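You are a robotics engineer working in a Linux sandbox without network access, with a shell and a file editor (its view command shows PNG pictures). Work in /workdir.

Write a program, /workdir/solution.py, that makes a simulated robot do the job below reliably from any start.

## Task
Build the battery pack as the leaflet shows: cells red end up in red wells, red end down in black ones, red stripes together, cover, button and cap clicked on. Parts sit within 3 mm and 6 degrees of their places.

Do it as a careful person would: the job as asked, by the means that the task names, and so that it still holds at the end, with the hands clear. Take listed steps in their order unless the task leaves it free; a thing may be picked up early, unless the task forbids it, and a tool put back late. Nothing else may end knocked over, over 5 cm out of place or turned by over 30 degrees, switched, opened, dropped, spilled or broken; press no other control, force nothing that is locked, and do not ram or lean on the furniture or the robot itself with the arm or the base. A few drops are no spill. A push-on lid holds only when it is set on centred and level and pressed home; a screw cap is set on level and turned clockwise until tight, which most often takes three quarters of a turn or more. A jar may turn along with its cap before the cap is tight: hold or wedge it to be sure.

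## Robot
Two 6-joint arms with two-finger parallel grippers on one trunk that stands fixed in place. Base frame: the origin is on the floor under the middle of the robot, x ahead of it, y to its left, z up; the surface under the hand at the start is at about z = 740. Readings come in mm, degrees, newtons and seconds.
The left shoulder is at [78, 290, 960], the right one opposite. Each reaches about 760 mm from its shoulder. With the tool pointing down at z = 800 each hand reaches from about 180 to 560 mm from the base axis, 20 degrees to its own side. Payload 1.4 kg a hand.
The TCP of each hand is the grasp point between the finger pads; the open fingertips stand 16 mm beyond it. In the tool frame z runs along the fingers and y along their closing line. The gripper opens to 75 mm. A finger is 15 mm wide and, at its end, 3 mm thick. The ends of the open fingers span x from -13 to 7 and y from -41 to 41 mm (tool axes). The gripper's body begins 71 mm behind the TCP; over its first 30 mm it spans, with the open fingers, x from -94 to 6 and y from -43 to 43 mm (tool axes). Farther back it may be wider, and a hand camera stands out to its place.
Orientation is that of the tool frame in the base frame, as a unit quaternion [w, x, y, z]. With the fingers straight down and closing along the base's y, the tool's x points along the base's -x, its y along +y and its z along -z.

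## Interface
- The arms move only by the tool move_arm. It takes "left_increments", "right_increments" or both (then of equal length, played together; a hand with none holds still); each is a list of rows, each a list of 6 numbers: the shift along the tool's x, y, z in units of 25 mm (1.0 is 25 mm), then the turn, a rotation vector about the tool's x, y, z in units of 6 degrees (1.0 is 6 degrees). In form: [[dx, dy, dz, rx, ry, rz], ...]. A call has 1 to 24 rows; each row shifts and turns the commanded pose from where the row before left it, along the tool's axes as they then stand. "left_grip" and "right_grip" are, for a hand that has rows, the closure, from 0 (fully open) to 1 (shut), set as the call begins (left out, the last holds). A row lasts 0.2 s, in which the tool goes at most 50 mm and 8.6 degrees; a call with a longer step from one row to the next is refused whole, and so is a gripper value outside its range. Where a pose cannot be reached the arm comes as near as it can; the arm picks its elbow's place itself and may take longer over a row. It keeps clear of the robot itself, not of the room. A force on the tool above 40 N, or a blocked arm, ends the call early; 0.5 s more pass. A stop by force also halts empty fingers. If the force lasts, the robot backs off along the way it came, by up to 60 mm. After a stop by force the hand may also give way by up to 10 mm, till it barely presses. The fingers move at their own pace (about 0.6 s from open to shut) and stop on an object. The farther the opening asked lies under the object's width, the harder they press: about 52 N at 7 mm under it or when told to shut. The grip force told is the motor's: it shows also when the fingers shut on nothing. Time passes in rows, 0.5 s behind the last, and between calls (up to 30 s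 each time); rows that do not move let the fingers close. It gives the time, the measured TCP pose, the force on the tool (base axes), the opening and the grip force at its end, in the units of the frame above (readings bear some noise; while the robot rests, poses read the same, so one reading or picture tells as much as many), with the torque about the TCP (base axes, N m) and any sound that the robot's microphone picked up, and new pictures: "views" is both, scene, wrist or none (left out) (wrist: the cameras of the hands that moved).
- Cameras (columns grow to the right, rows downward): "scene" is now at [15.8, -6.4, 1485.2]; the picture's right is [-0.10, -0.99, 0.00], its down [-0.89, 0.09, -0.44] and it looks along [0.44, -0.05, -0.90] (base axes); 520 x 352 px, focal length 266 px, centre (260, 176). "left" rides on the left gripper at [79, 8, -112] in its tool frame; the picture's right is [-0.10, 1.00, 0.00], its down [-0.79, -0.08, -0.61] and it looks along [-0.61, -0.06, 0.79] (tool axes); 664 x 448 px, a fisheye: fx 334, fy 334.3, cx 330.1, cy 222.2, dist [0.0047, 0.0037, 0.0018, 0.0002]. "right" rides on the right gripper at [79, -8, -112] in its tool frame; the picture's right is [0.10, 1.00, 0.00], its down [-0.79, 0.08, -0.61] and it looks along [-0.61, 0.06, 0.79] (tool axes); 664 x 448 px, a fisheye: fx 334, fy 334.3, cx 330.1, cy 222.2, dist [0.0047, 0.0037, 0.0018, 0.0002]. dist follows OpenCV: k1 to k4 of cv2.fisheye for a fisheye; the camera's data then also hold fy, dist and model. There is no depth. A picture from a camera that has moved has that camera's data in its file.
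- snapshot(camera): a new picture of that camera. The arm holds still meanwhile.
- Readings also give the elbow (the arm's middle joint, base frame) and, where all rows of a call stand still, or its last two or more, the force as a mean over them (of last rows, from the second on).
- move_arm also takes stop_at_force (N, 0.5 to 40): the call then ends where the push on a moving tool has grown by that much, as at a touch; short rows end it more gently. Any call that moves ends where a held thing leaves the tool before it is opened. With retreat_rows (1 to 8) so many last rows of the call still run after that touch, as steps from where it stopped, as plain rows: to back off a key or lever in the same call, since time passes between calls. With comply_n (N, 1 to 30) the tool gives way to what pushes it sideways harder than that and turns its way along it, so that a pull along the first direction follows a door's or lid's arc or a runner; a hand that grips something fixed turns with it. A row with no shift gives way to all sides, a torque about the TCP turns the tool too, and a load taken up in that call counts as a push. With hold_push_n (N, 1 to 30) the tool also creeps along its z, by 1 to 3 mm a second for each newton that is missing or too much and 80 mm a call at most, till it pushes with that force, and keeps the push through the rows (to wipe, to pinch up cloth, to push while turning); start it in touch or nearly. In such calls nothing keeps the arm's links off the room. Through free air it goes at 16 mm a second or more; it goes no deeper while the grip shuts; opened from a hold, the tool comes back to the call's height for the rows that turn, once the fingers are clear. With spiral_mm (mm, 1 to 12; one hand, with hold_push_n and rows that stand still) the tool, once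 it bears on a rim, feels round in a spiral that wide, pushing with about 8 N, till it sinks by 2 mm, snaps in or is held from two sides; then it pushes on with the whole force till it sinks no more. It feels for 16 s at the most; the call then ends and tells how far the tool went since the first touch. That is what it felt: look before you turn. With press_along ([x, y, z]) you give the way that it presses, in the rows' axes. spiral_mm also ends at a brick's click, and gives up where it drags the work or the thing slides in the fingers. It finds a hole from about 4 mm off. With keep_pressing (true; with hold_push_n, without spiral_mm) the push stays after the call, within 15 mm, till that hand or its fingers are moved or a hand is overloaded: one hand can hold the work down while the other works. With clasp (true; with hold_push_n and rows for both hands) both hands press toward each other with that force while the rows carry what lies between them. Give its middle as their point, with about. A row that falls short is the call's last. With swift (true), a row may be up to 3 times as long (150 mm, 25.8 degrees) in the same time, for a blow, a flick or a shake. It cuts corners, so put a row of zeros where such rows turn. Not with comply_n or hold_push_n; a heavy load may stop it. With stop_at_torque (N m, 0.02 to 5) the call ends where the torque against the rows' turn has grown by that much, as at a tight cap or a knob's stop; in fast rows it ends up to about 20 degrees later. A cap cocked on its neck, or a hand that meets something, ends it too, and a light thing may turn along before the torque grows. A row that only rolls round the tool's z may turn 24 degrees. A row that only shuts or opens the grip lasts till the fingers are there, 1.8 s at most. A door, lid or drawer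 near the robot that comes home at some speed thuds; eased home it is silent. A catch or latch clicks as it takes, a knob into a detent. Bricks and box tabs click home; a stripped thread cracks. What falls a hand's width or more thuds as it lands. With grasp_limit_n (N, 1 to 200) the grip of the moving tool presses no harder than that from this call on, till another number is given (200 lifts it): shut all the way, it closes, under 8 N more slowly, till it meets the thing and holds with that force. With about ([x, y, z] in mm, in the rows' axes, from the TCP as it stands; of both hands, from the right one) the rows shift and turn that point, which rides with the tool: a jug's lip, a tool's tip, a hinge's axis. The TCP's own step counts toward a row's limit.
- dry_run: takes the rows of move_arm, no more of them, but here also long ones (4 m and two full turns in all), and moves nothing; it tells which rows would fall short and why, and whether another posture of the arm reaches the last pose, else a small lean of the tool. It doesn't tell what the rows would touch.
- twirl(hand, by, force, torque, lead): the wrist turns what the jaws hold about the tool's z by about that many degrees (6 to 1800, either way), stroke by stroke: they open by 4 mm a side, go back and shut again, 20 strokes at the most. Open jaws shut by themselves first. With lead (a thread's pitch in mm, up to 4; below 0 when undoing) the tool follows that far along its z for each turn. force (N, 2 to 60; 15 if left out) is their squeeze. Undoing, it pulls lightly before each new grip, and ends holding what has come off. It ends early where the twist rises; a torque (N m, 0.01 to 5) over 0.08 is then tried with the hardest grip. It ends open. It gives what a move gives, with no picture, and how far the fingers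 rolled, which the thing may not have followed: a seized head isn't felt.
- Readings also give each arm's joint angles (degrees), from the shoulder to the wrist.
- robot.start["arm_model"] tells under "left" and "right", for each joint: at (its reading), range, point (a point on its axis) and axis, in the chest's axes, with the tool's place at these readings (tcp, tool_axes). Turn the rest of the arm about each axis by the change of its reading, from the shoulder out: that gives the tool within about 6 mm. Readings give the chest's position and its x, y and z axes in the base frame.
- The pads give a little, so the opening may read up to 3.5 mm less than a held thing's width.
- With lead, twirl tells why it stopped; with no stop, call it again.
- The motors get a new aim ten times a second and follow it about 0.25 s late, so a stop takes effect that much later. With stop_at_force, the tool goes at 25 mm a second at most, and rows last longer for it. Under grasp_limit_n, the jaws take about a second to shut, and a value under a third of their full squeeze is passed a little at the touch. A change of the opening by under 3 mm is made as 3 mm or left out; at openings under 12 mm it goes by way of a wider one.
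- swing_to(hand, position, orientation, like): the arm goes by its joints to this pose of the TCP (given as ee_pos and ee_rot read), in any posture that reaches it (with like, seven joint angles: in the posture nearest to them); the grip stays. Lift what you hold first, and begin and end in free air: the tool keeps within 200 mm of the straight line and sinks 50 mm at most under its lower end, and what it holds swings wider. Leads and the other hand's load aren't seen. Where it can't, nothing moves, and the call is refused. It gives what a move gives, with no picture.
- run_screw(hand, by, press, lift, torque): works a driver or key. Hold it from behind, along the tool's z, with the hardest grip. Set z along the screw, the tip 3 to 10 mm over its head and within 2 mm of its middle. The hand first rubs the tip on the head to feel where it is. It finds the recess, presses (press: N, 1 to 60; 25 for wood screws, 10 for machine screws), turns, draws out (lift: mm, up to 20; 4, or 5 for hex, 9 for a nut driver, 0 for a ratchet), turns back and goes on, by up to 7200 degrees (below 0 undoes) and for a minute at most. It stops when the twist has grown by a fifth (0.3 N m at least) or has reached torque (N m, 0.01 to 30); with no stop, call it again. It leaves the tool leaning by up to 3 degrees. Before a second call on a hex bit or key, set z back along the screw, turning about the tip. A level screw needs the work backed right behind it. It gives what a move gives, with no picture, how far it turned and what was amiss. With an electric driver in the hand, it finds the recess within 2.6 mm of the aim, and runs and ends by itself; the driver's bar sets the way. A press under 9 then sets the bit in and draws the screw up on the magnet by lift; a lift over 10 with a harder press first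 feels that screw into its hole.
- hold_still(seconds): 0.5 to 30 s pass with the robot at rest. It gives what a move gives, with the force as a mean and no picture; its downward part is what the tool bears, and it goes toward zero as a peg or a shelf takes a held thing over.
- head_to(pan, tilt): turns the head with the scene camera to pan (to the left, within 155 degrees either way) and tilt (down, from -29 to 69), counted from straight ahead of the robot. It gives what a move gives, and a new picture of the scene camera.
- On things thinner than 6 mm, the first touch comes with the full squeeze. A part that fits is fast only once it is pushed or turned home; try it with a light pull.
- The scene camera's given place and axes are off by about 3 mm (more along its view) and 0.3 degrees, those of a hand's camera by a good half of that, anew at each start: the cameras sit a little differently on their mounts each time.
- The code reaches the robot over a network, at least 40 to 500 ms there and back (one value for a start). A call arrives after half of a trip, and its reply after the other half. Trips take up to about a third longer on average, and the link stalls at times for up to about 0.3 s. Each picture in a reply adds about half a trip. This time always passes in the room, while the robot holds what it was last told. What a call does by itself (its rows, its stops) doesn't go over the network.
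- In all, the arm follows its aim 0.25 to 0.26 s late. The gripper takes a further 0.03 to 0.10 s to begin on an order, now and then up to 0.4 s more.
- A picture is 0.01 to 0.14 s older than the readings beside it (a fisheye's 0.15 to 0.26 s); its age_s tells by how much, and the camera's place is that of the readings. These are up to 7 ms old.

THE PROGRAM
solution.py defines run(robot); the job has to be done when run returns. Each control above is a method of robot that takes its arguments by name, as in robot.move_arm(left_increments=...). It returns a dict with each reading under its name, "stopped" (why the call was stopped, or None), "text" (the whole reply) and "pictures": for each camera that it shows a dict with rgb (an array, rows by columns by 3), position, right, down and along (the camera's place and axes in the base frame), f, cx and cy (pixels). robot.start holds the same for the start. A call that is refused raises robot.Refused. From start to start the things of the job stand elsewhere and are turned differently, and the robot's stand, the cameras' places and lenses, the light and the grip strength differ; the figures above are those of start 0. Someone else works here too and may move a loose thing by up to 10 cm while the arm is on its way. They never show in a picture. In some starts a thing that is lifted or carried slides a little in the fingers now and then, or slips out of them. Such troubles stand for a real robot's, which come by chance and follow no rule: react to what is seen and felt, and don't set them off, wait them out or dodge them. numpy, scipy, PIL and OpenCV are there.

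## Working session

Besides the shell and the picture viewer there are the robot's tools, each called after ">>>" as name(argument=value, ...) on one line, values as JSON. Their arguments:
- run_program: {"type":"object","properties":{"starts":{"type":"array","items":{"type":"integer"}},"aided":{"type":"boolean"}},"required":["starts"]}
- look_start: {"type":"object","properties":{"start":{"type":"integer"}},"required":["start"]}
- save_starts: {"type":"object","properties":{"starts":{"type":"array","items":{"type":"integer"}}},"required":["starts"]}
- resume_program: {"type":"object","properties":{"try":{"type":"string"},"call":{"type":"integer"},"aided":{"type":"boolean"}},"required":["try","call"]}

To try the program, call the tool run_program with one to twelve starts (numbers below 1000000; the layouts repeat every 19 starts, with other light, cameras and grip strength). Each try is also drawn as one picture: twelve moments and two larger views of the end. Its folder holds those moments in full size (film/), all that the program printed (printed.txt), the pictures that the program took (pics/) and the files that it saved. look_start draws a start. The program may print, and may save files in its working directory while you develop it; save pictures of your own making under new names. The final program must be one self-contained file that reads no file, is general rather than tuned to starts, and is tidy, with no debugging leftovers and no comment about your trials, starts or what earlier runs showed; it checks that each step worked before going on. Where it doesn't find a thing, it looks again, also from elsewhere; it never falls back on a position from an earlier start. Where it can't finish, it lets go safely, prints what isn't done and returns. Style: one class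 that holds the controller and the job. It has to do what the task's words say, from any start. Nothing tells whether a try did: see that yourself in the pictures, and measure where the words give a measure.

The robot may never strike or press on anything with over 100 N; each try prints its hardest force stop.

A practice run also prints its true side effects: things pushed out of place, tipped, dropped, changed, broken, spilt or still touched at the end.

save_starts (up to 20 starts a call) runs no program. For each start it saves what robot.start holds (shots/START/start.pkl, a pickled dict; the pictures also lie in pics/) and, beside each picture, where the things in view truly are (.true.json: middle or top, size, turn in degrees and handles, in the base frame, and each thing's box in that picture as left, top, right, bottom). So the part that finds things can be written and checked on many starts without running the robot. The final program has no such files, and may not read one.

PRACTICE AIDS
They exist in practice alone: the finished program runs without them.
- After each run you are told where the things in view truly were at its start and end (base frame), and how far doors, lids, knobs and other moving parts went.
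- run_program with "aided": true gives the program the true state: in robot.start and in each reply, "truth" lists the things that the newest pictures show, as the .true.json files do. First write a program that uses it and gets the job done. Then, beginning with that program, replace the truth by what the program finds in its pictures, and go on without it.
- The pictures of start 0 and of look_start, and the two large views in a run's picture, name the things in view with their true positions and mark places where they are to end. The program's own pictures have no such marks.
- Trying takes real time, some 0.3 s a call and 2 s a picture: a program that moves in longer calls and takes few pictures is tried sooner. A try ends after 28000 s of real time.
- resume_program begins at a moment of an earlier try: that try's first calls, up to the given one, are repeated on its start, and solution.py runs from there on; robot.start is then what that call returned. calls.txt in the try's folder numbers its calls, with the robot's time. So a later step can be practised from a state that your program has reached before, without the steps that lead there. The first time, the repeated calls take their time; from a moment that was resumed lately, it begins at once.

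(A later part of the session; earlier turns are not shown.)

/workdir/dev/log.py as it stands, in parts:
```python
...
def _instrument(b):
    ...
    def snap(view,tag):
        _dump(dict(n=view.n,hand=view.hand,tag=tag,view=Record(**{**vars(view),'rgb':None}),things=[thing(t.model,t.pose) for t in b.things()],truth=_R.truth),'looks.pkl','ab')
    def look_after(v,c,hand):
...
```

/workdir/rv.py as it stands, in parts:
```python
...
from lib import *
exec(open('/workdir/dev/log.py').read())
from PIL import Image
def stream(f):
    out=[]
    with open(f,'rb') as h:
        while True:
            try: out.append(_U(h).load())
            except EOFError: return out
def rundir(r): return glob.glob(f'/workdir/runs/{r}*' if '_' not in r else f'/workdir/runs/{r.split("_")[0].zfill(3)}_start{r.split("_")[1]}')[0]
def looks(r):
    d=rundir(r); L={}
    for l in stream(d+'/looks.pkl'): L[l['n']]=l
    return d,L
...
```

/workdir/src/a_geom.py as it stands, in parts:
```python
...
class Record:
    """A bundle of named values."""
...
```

```bash
cd /workdir; cut -c1-170 runs/012_start0/log.txt | tail -n +13
```

```text
16 50s   look right 0.75/664 jump [ 0.6  0.4 -0.3  0.1  0.3 -0.1]  cpu 0.2
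17 53s   look right 0.61/895 jump [ 0.7 -0.5 -0.6  0.2 -0.1  0.3]  cpu 0.3
17 53s search: missing [] cpu 29
17 53s == seat 0 cradle
17 53s TAKE cradle left grasp 4 w 48 skew 0 seats True cost 3.4 [-137.9   29.3   -0.1]
19 90s   look left 0.74/522 jump [-0.6  1.   0.4  0.1  0.1  0.2]  cpu 0.2
19 90s   refit CRADLE 0.73/575 [-0.2  0.2  0.2 -0.1  0.   0.1]
20 92s   glide miss [-0.3  1.1 -2.   0.  -0.1  0.1] lag [ 23  38 -17  24 -23  22] F [-1  1  1]
20 92s   look left 0.82/414 jump [-0.2 -0.  -0.   0.  -0.1 -0.1]  cpu 0.2
20 92s   refit CRADLE 0.72/555 [-0.  -0.2 -0.1 -0.  -0.1 -0.2]
21 94s   glide miss [ 1.5 -1.   0.8 -0.2 -0.4  0.1] lag [ 13  44 -36  -7  -3  13] F [-3  2  1]
22 96s   jaws 0.0 -> 47.1, 52 N
23 98s   glide miss [-0.5  1.3 -2.2  0.3  0.2 -0.4] lag [ 15 -64 -45  32   5  29] F [-1  0 -1]
23 98s   look left 0.80/317 jump [-0.5 -0.5 -0.3  0.   0.1 -0.1] held 0.67 [ 1.7 -0.1  0.2  0.2  0.5  0. ] cpu 0.5
23 98s  took True
23 98s INSERT 0
24 102s   look left 0.82/209 jump [ 0.6  0.   0.5 -0.1 -0.1  0.2] held 0.76 [ 1.8 -0.1 -0.   0.3  0.4 -0. ] cpu 0.4
24 102s   refit TRAY 0.75/61 [ 0.1 -0.   0.1  0.1 -0.   0.2]
25 104s   glide miss [ 2.1  0.  -1.8  0.1 -0.2  0. ] lag [ 27 -12  15 -35   0  32] F [ 0  0 -1]
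25 104s   look left 0.82/226 jump [-0.2 -0.1 -0.   0.   0.   0. ] held 0.76 [ 1.8 -0.1 -0.1  0.3  0.4 -0.1] cpu 0.3
25 104s   refit TRAY 0.77/71 [-0.  -0.   0.   0.   0.  -0.1]
26 107s   glide miss [ 0.1  0.3  3.8 -0.2 -0.2  0. ] lag [ 18 104  -1 -37 -17   4] F [1 0 4]
26 107s   look left 0.78/255 jump [ 0.  -0.4 -0.1  0.  -0.1 -0.2] held 0.75 [ 1.7 -0.1 -0.   0.3  0.3 -0. ] cpu 0.4
28 110s   jaws 56.0 -> 56.1, 0 N
29 112s   glide miss [ 0.4  0.3 -0.8  0.2  0.2  0.1] lag [ -9 -78  20 -11 -16 -27] F [-1 -1  0]
29 112s   look left 0.52/682 jump [-0.1  0.3 -0.  -0.   0.1  0. ]  cpu 0.3
29 112s   refit CRADLE 0.76/538 [ 1.7  1.7 -0.5 -0.   0.4  0.1]
29 112s  inserted True
29 112s == seat 1 cell
29 112s TAKE cell left grasp 3 w 18 skew 0 seats True cost 0.4 [-138.9 -143.    -0.1]
30 116s   look left 0.84/791 jump [ 0.1  1.   0.7 -0.1  0.   0.2]  cpu 0.2
30 116s   refit CELL 0.81/168 [ 0.3  0.5 -0.6 -0.8 -0.3 -0.1]
31 118s   glide miss [-0.4  2.1 -0.8  0.2 -0.1  0. ] lag [ 12  55  -4 -25 -30  -1] F [0 0 0]
31 118s   look left 0.82/706 jump [-0.7 -0.2 -0.   0.   0.  -0.2]  cpu 0.2
31 118s   refit CELL 0.76/166 [ 0.1 -0.  -0.3 -0.2  0.  -0.1]
32 120s   glide miss [-1.3  2.2 -0.6  0.4  0.3  0.1] lag [-10  34  28 -80 -25  13] F [-1  2  1]
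33 121s   jaws 0.0 -> 16.8, 52 N
34 124s   glide miss [-0.8  0.7  0.4  0.3 -0.  -0.3] lag [-13 -22 -41  10 -28   7] F [0 0 0]
34 124s   look left 0.81/542 jump [ 0.3 -0.1 -0.1 -0.   0.   0. ] held 0.69 [-2.8 -0.7  0.8  0.6 -0.1 -0.2] cpu 0.4
34 124s  took True
34 124s INSERT 1
35 127s   look left 0.72/966 jump [ 0.7  0.1  0.7  0.1  0.2 -0.2] held 0.70 [-2.7 -0.9  1.1  0.8  0.3 -0.1] cpu 0.4
35 127s   refit CRADLE 0.85/522 [-0.4  0.2  0.2 -0.1 -0.1 -0.1]
36 130s   glide miss [-1.3  0.4 -4.4  0.3  0.3 -0.3] lag [  7 -70   1  -4  19  39] F [ 2 -1  0]
36 130s   look left 0.75/888 jump [ 0.3  1.3 -0.3 -0.   0.   0.3] held 0.69 [-2.9 -0.9  1.5  0.8  0.3 -0.1] cpu 0.4
36 130s   refit CRADLE 0.86/481 [-0.2  0.2  0.1 -0.  -0.  -0. ]
37 133s   glide miss [-0.3 -0.7 -1.4  0.2 -0.  -0. ] lag [ -2   7  56 -42 -14   5] F [ 1 -1  0]
37 133s   look left 0.71/852 jump [ 0.8 -1.3 -0.3 -0.2 -0.  -0.1] held 0.68 [-5.2 -1.   2.6  0.8 -1.5 -0.1] cpu 0.4
39 135s   jaws 26.0 -> 25.8, 0 N
40 138s   glide miss [ 0.8  0.5 -0.7  0.2  0.2 -0. ] lag [  0 -77  16  -8   0  -3] F [1 0 0]
40 138s   look left 0.70/1023 jump [-0.7 -0.6 -0.2  0.1 -0.  -0.1]  cpu 0.2
40 138s   refit CELL 0.79/160 [-0.  -1.1 -2.8 -0.9  0.3  0.1]
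40 138s  inserted True
40 138s == seat 2 cell
40 138s TAKE cell left grasp 9 w 18 skew 0 seats True cost 0.8 [-189.9 -101.6   64.4]
41 141s   look left 0.86/496 jump [-0.9 -0.3 -0.   0.1 -0.3 -0. ]  cpu 0.2
41 141s   refit CELL 0.65/114 [-0.4 -0.4 -0.4 -0.5  0.8 -0.6]
42 144s   glide miss [ 0.2  1.3 -1.2  0.3 -0.2 -0.1] lag [-12  29  13  -8 -44   5] F [ 0 -1  1]
42 144s   look left 0.89/398 jump [-0.2 -0.2 -0.1 -0.1 -0.  -0. ]  cpu 0.2
42 144s   refit CELL 0.68/116 [-0.  -0.  -0.  -0.  -0.2  0.1]
43 146s   glide miss [-0.4  0.5 -1.4  0.2 -0.  -0.4] lag [  7  18  22 -15 -24  54] F [0 0 1]
44 147s   jaws 0.0 -> 16.8, 52 N
45 149s   glide miss [-0.1  1.  -0.9  0.3  0.2 -0.1] lag [  5 -59 -33  24 -13  41] F [ 1  0 -1]
45 149s   look left 0.81/529 jump [ 0.3  0.4 -0.2 -0.   0.   0.2] held 0.70 [-1.6 -0.3 -2.2  0.3 -1.4  0. ] cpu 0.3
45 149s  took True
45 149s INSERT 2
46 155s   look left 0.61/826 jump [ 2.7  0.  -0.4  0.2  0.3 -0. ] held 0.60 [-0.1 -0.  -4.3 -0.6 -0.5  0.1] cpu 0.6
46 155s   refit CRADLE 0.83/276 [-0.  -0.8 -0.2  0.1 -0.   0.3]
47 158s   glide miss [ 0.   1.5 -3.   0.4 -0.   0.1] lag [ 18 -19   1 -12 -45  15] F [1 0 0]
47 158s   look left 0.61/869 jump [-0.6 -0.1  0.1 -0.1 -0.1  0.1] held 0.58 [-1.  -0.1 -3.   0.9 -1.4 -0.3] cpu 0.6
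47 158s   refit CRADLE 0.84/297 [-0.1 -0.3 -0.3  0.1 -0.   0.1]
48 161s   glide miss [-0.2  0.8 -2.2  0.   0.1  0. ] lag [22 30 -1 -3 22 24] F [ 4 -3  0]
48 161s   look left 0.59/826 jump [-0.6 -1.2  0.5 -0.   0.1 -0. ] held 0.61 [-1.7 -0.1 -2.3  1.4 -3.1 -0.4] cpu 0.6
50 164s   jaws 26.0 -> 25.8, 0 N
51 166s   glide miss [ 0.4  0.7 -0.7  0.3  0.1 -0. ] lag [-11 -70   6  -6 -29 -12] F [-1  0 -1]
51 166s   look left 0.67/1014 jump [-0.6 -0.5 -0.8  0.1  0.  -0.1]  cpu 0.4
51 166s   refit CELL 0.78/112 [-0.7 -1.5 -3.  -1.2  1.  -0.4]
51 166s  inserted True
51 166s == seat 3 cell
51 166s TAKE cell left grasp 3 w 18 skew 0 seats True cost 0.8 [-287.9    6.1    0. ]
52 171s   look left 0.79/963 jump [-0.4 -0.7  0.4  0.1 -0.1  0. ]  cpu 0.2
52 171s   refit CELL 0.83/171 [ 0.3  0.2 -0.7 -0.5 -0.7  0. ]
53 174s   glide miss [-0.5 -0.9 -1.6  0.2 -0.  -0.1] lag [-43  21  16  -3 -43 -35] F [0 0 1]
53 174s   look left 0.78/910 jump [ 0.1 -0.  -0.2  0.1 -0.1 -0. ]  cpu 0.2
53 174s   refit CELL 0.77/165 [ 0.3 -0.3 -0.2  0.1  0.1  0. ]
54 176s   glide miss [ 0.3  0.1 -1.8  0.3  0.1 -0.2] lag [-26  -6  18 -30 -39  16] F [-1 -1  0]
55 177s   jaws 0.0 -> 16.8, 52 N
56 179s   glide miss [ 0.5 -0.  -0.4  0.2  0.3 -0. ] lag [-13 -73   5   2 -14  16] F [ 0  0 -2]
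56 179s   look left 0.77/929 jump [-0.2  0.1 -0.  -0.1  0.1  0. ] held 0.71 [-0.9  0.2 -0.8 -0.3  0.2  0.1] cpu 0.3
56 179s  took True
56 179s INSERT 3
58 186s   look left 0.60/1003 jump [ 1.8  0.2 -0.3  0.1  0.1  0.1] held 0.65 [ 4.7 -1.  -3.8  0.8  4.7 -0.2] cpu 0.7
58 186s   refit CRADLE 0.83/383 [-0.2 -0.4  0.   0.   0.1 -0.1]
59 189s   glide miss [ 0.7  1.1 -3.6  0.5  0.1 -0.3] lag [-11 -99  78 -68 -37  23] F [ 2 -1  0]
59 189s   look left 0.61/998 jump [-1.5 -1.8  0.1 -0.   0.  -0.2] held 0.66 [ 6.6 -0.7 -5.5  0.7  5.8 -0.2] cpu 0.6
59 189s   refit CRADLE 0.82/368 [-0.  -0.2  0.1 -0.   0.  -0. ]
60 193s   glide miss [ 0.6  0.9 12.4  0.   0.1  0.1] lag [   2  101  212 -294   -6   28] F [ 2 -2  7]
60 193s   look left 0.65/994 jump [-0.4  0.6  0.8 -0.1 -0.2  0. ] held 0.65 [ 6.9 -0.7 -5.9  0.7  5.8 -0.2] cpu 0.6
62 196s   jaws 26.0 -> 25.8, 0 N
63 198s   glide miss [ 0.3  0.4 -1.5  0.4 -0.1 -0.1] lag [-24 -59 -31  34 -54 -12] F [ 0  0 -1]
63 198s   look left 0.70/1092 jump [-0.2  0.5 -0.5  0.   0.1 -0. ]  cpu 0.2
63 198s   refit CELL 0.83/96 [-0.2 -0.3 -0.7 -2.4  0.8  0.6]
63 198s  inserted True
63 198s final cradle [-1.6  1.6 -0.5]
63 198s final cell [-0.   1.3 -3.4]
63 198s final cell [-0.9  2.  -3.6]
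63 198s final cell [-0.1  1.  -1.2]
```

```bash
cd /workdir; SC=2.4 W=480 H=520 Z=40 C=4 python rv.py 12_0 34 35 36 37 56 58 59 60
```

```text
Traceback (most recent call last):
  File "/workdir/rv.py", line 21, in <module>
    n=int(a.rstrip('r')); v,things=get(d,L,n); hand=v.blockers[:3]; held=v.blockers[3:]; v.blockers=hand
                                   ~~~^^^^^^^
  File "/workdir/rv.py", line 17, in get
    l=L[n]; v=l['view']; v.rgb=np.array(Image.open(f"{d}/pics/{n:03d}_{l['hand']}.png").convert('RGB')); return v,l['things']
                                        ~~~~~~~~~~^^^^^^^^^^^^^^^^^^^^^^^^^^^^^^^^^^^^^
FileNotFoundError: [Errno 2] No such file or directory: '/workdir/runs/012_start0/pics/034_left.png'
```

View /workdir/v/a.png

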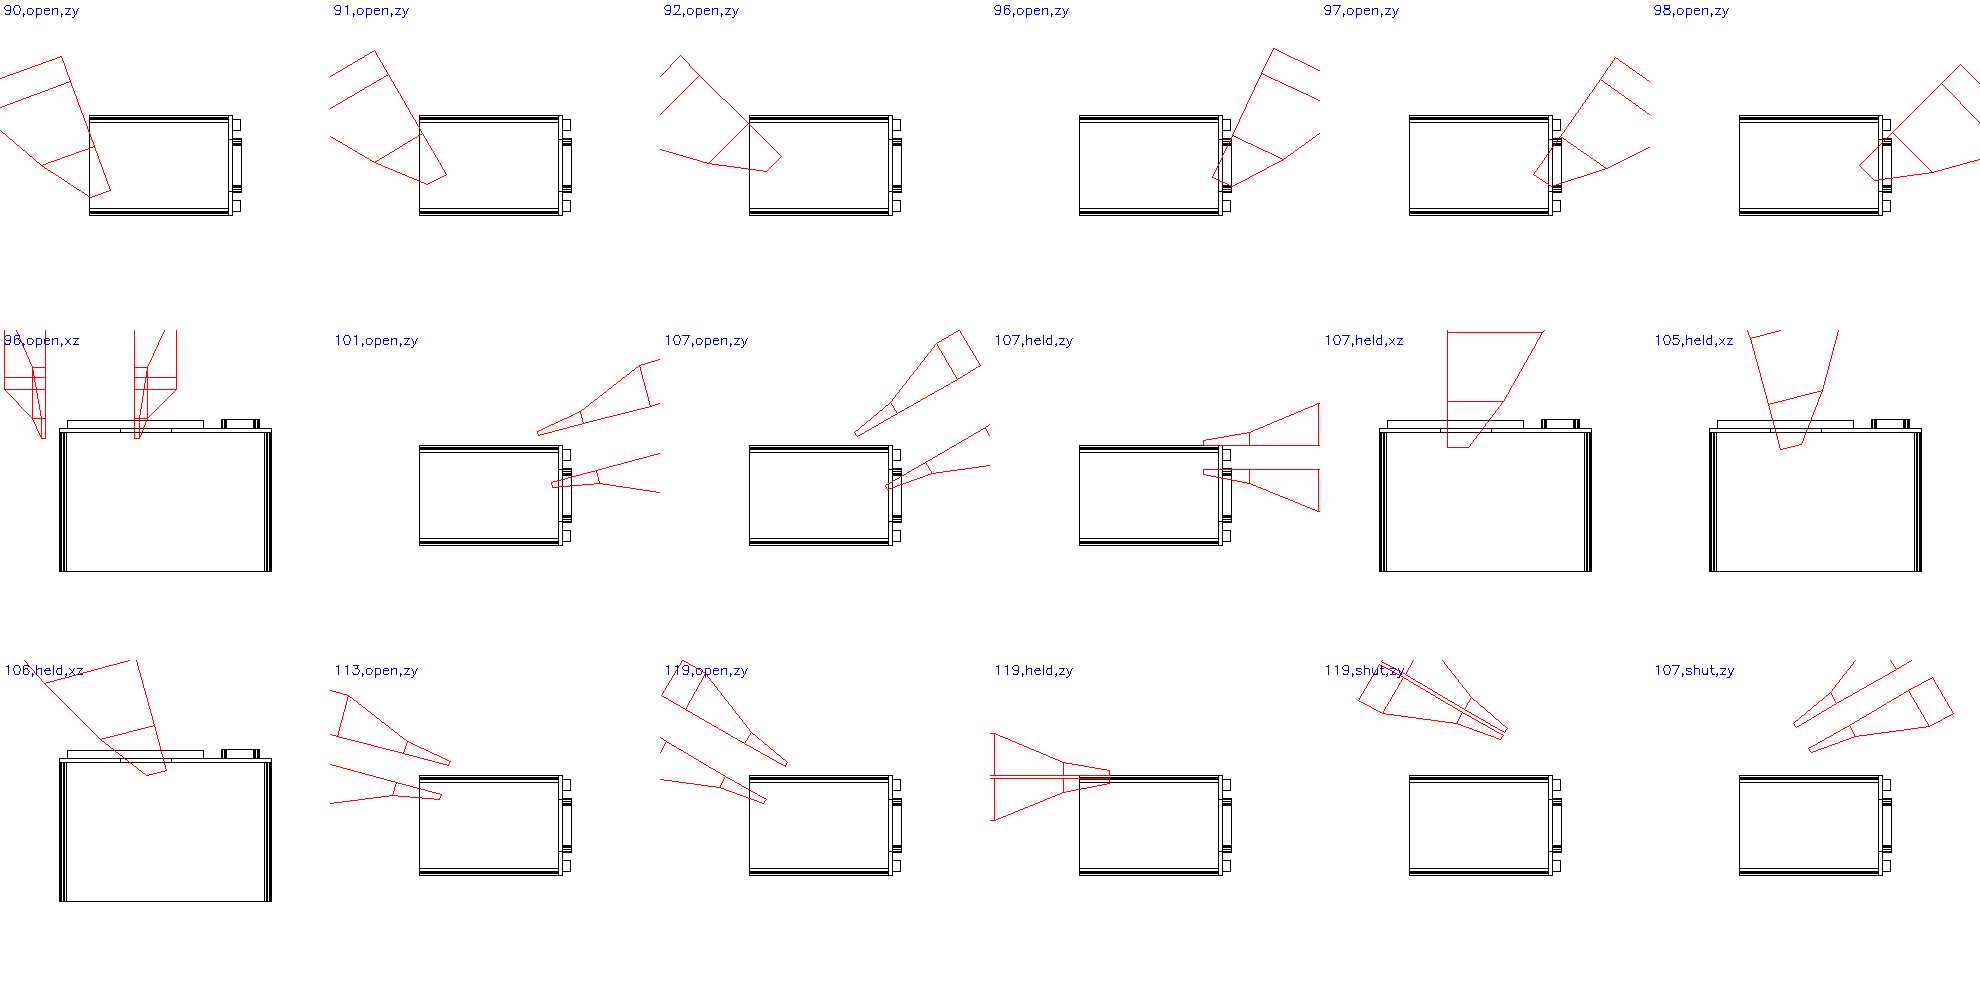

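```bash
cd /workdir; ls runs/012_start0/pics | grep png | tr '\n' ' '; ls -la runs/012_start0
```

```text
000_left.png 000_right.png 000_scene.png 002_scene.png 003_left.png 005_left.png 006_left.png 008_left.png 009_left.png 011_left.png 012_left.png 015_right.png 017_right.png 018_right.png 020_right.png 021_right.png 023_right.png 024_right.png 028_left.png 029_left.png 033_left.png 035_left.png 036_left.png 038_left.png 042_left.png 043_left.png 045_left.png 048_left.png 050_left.png 051_left.png 052_left.png 056_left.png 057_left.png 059_left.png 062_left.png 064_left.png 065_left.png 067_left.png 070_left.png 072_left.png 073_left.png 077_left.png 080_left.png 081_left.png 082_left.png 086_left.png total 2068
drwxr-xr-x  4 agent agent    4096 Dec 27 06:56 .
drwxr-xr-x 33 agent agent    4096 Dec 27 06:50 ..
-rw-r--r--  1 agent agent    1224 Jan  1  1970 calls.txt
drwxr-xr-x  2 agent agent    4096 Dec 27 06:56 film
-rw-r--r--  1 agent agent 1433910 Jan  1  1970 film.png
-rw-r--r--  1 agent agent    8439 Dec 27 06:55 log.txt
-rw-r--r--  1 agent agent  380270 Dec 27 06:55 looks.pkl
drwxr-xr-x  2 agent agent    4096 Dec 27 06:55 pics
-rw-r--r--  1 agent agent   40163 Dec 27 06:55 plays.pkl
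-rw-r--r--  1 agent agent       0 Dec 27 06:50 printed.txt
-rw-r--r--  1 agent agent   92530 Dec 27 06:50 solution.py
-rw-r--r--  1 agent agent   21807 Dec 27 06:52 state0.pkl
-rw-r--r--  1 agent agent   25451 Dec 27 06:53 state1.pkl
-rw-r--r--  1 agent agent   29501 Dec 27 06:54 state2.pkl
-rw-r--r--  1 agent agent   33551 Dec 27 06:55 state3.pkl
```

```bash
cd /workdir; python - <<'E'
s=open('dev/log.py').read()
s=s.replace("'rgb':None}","'rgb':int(view.rgb[::7,::7].sum())}")
open('dev/log.py','w').write(s)
s=open('rv.py').read()
s=s.replace("""    l=L[n]; v=l['view']; v.rgb=np.array(Image.open(f"{d}/pics/{n:03d}_{l['hand']}.png").convert('RGB')); return v,l['things']""",
"""    l=L[n]; v=l['view']; files=[f for f in sorted(glob.glob(d+'/pics/*.png'),key=lambda f:int(f.split('/')[-1].split('_')[0])) if 'scene' not in f and '/000_' not in f]; k=sorted(L).index(n)
    if isinstance(v.rgb,np.ndarray): return Record(**vars(v)),l['things']
    for f in files[k:]+files[:k][::-1]:
        rgb=np.array(Image.open(f).convert('RGB'))
        if v.rgb is None or int(rgb[::7,::7].sum())==v.rgb: v.rgb=rgb; return Record(**vars(v)),l['things']""")
open('rv.py','w').write(s)
E
SC=2.4 W=480 H=520 Z=40 C=4 python rv.py 12_0 34 35 36 37 56 58 59 60
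```

```text
(no output)
```

View /workdir/v/a.png

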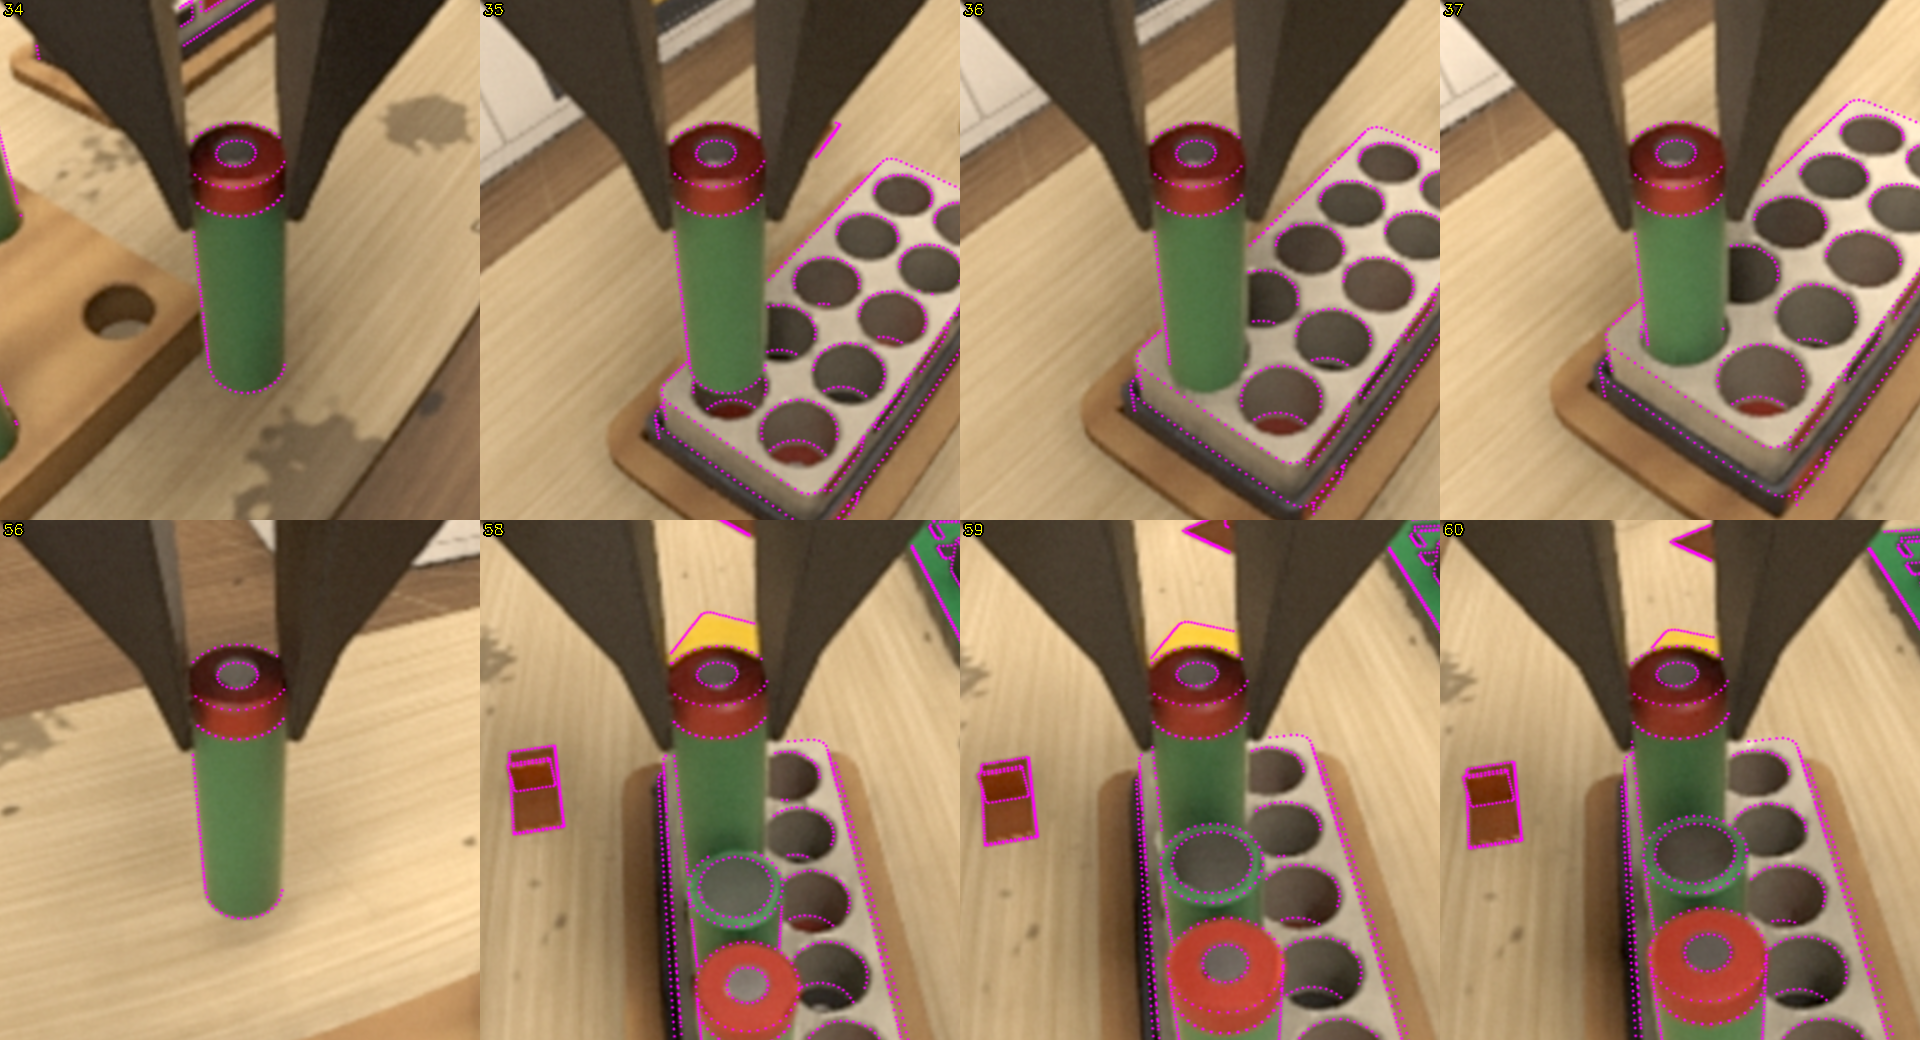

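```bash
cd /workdir; cat > jl.py <<'E'
from rv import *
import matplotlib; matplotlib.use('Agg'); import matplotlib.pyplot as plt
runs=sys.argv[1:]; fig,ax=plt.subplots(len(runs),6,figsize=(20,3.6*len(runs)),squeeze=False)
for r,a in zip(runs,ax):
    P=stream(rundir(r)+'/plays.pkl')
    for p in P:
        c=p['rows'][-1]; d=p['q1']-p['q0']; lag=c-p['q1']
        last=p['rows'][-1]-(p['rows'][-3] if len(p['rows'])>2 else p['q0'])
        for j in range(6): a[j].plot(np.arcsinh(d[j]*4 if abs(d[j])<3 else last[j]*4),lag[j],'o' if not p['held'] else 'x',ms=4,color='b' if p['hand']=='left' else 'r',alpha=.4 if abs(d[j])>3 else 1)
    for j in range(6): a[j].set_ylim(-1.2,1.2); a[j].grid(); a[j].set_title(f'{r} j{j+1}')
plt.tight_layout(); plt.savefig('v/a.png',dpi=80)
E
python -c "import matplotlib" 2>&1; python - <<'E'
from rv import *
L=stream('runs/012_start0/looks.pkl')
for t in [l for l in L if 'truth' in l][-1]['truth'][:6]: print(t)
E
```

```text
Traceback (most recent call last):
  File "<string>", line 1, in <module>
    import matplotlib
ModuleNotFoundError: No module named 'matplotlib'
{'name': 'cell cradle', 'centre': [386.0, -56.0, 767.0], 'size': [112.0, 48.0, 25.0], 'yaw': -90.0, 'tilt': 0, 'foot_top_z': [755.0, 780.0]}
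{'name': 'lithium cell', 'centre': [397.0, -13.0, 789.0], 'size': [18.0, 18.0, 65.0], 'yaw': -111.0, 'tilt': 0, 'foot_top_z': [757.0, 822.0]}
{'name': 'lithium cell', 'centre': [338.0, 84.0, 784.0], 'size': [18.0, 18.0, 65.0], 'yaw': -90.0, 'tilt': 180, 'foot_top_z': [752.0, 817.0]}
{'name': 'lithium cell', 'centre': [397.0, -35.0, 789.0], 'size': [18.0, 18.0, 65.0], 'yaw': -146.0, 'tilt': 180, 'foot_top_z': [757.0, 822.0]}
{'name': 'lithium cell', 'centre': [338.0, 134.0, 784.0], 'size': [18.0, 18.0, 65.0], 'yaw': -90.0, 'tilt': 0, 'foot_top_z': [752.0, 817.0]}
{'name': 'lithium cell', 'centre': [284.0, 184.0, 784.0], 'size': [18.0, 18.0, 65.0], 'yaw': -90.0, 'tilt': 0, 'foot_top_z': [752.0, 817.0]}
```

```bash
cd /workdir; ls; wc -l src/*.py dev/*.py
```

```text
004_start12_V.pkl
004_start12_W.pkl
004_start5_V.pkl
004_start5_W.pkl
W.pkl
__pycache__
ba.py
build.sh
cal.py
cal2.py
crop.py
dev
dims.json
dims.py
em.py
explib.py
fing.py
ft.py
fv.py
gv.py
jl.py
joint.py
kin.py
leaf.py
lib.py
m.py
meas.py
par.sh
pd.py
pics
pt.py
rect.py
runs
rv.py
shots
solution.py
src
st.py
start0
t.py
top.py
top2.py
tri.py
truth.py
v
   97 src/a_geom.py
  125 src/b_solid.py
   80 src/c_parts.py
  205 src/d_vision.py
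  108 src/e_arm.py
  239 src/f_find.py
  121 src/g_paths.py
  265 src/h_plan.py
  214 src/k_robot.py
  156 src/l_job.py
    7 dev/first.py
    5 dev/full.py
   85 dev/log.py
   17 dev/survey.py
 1724 total
```

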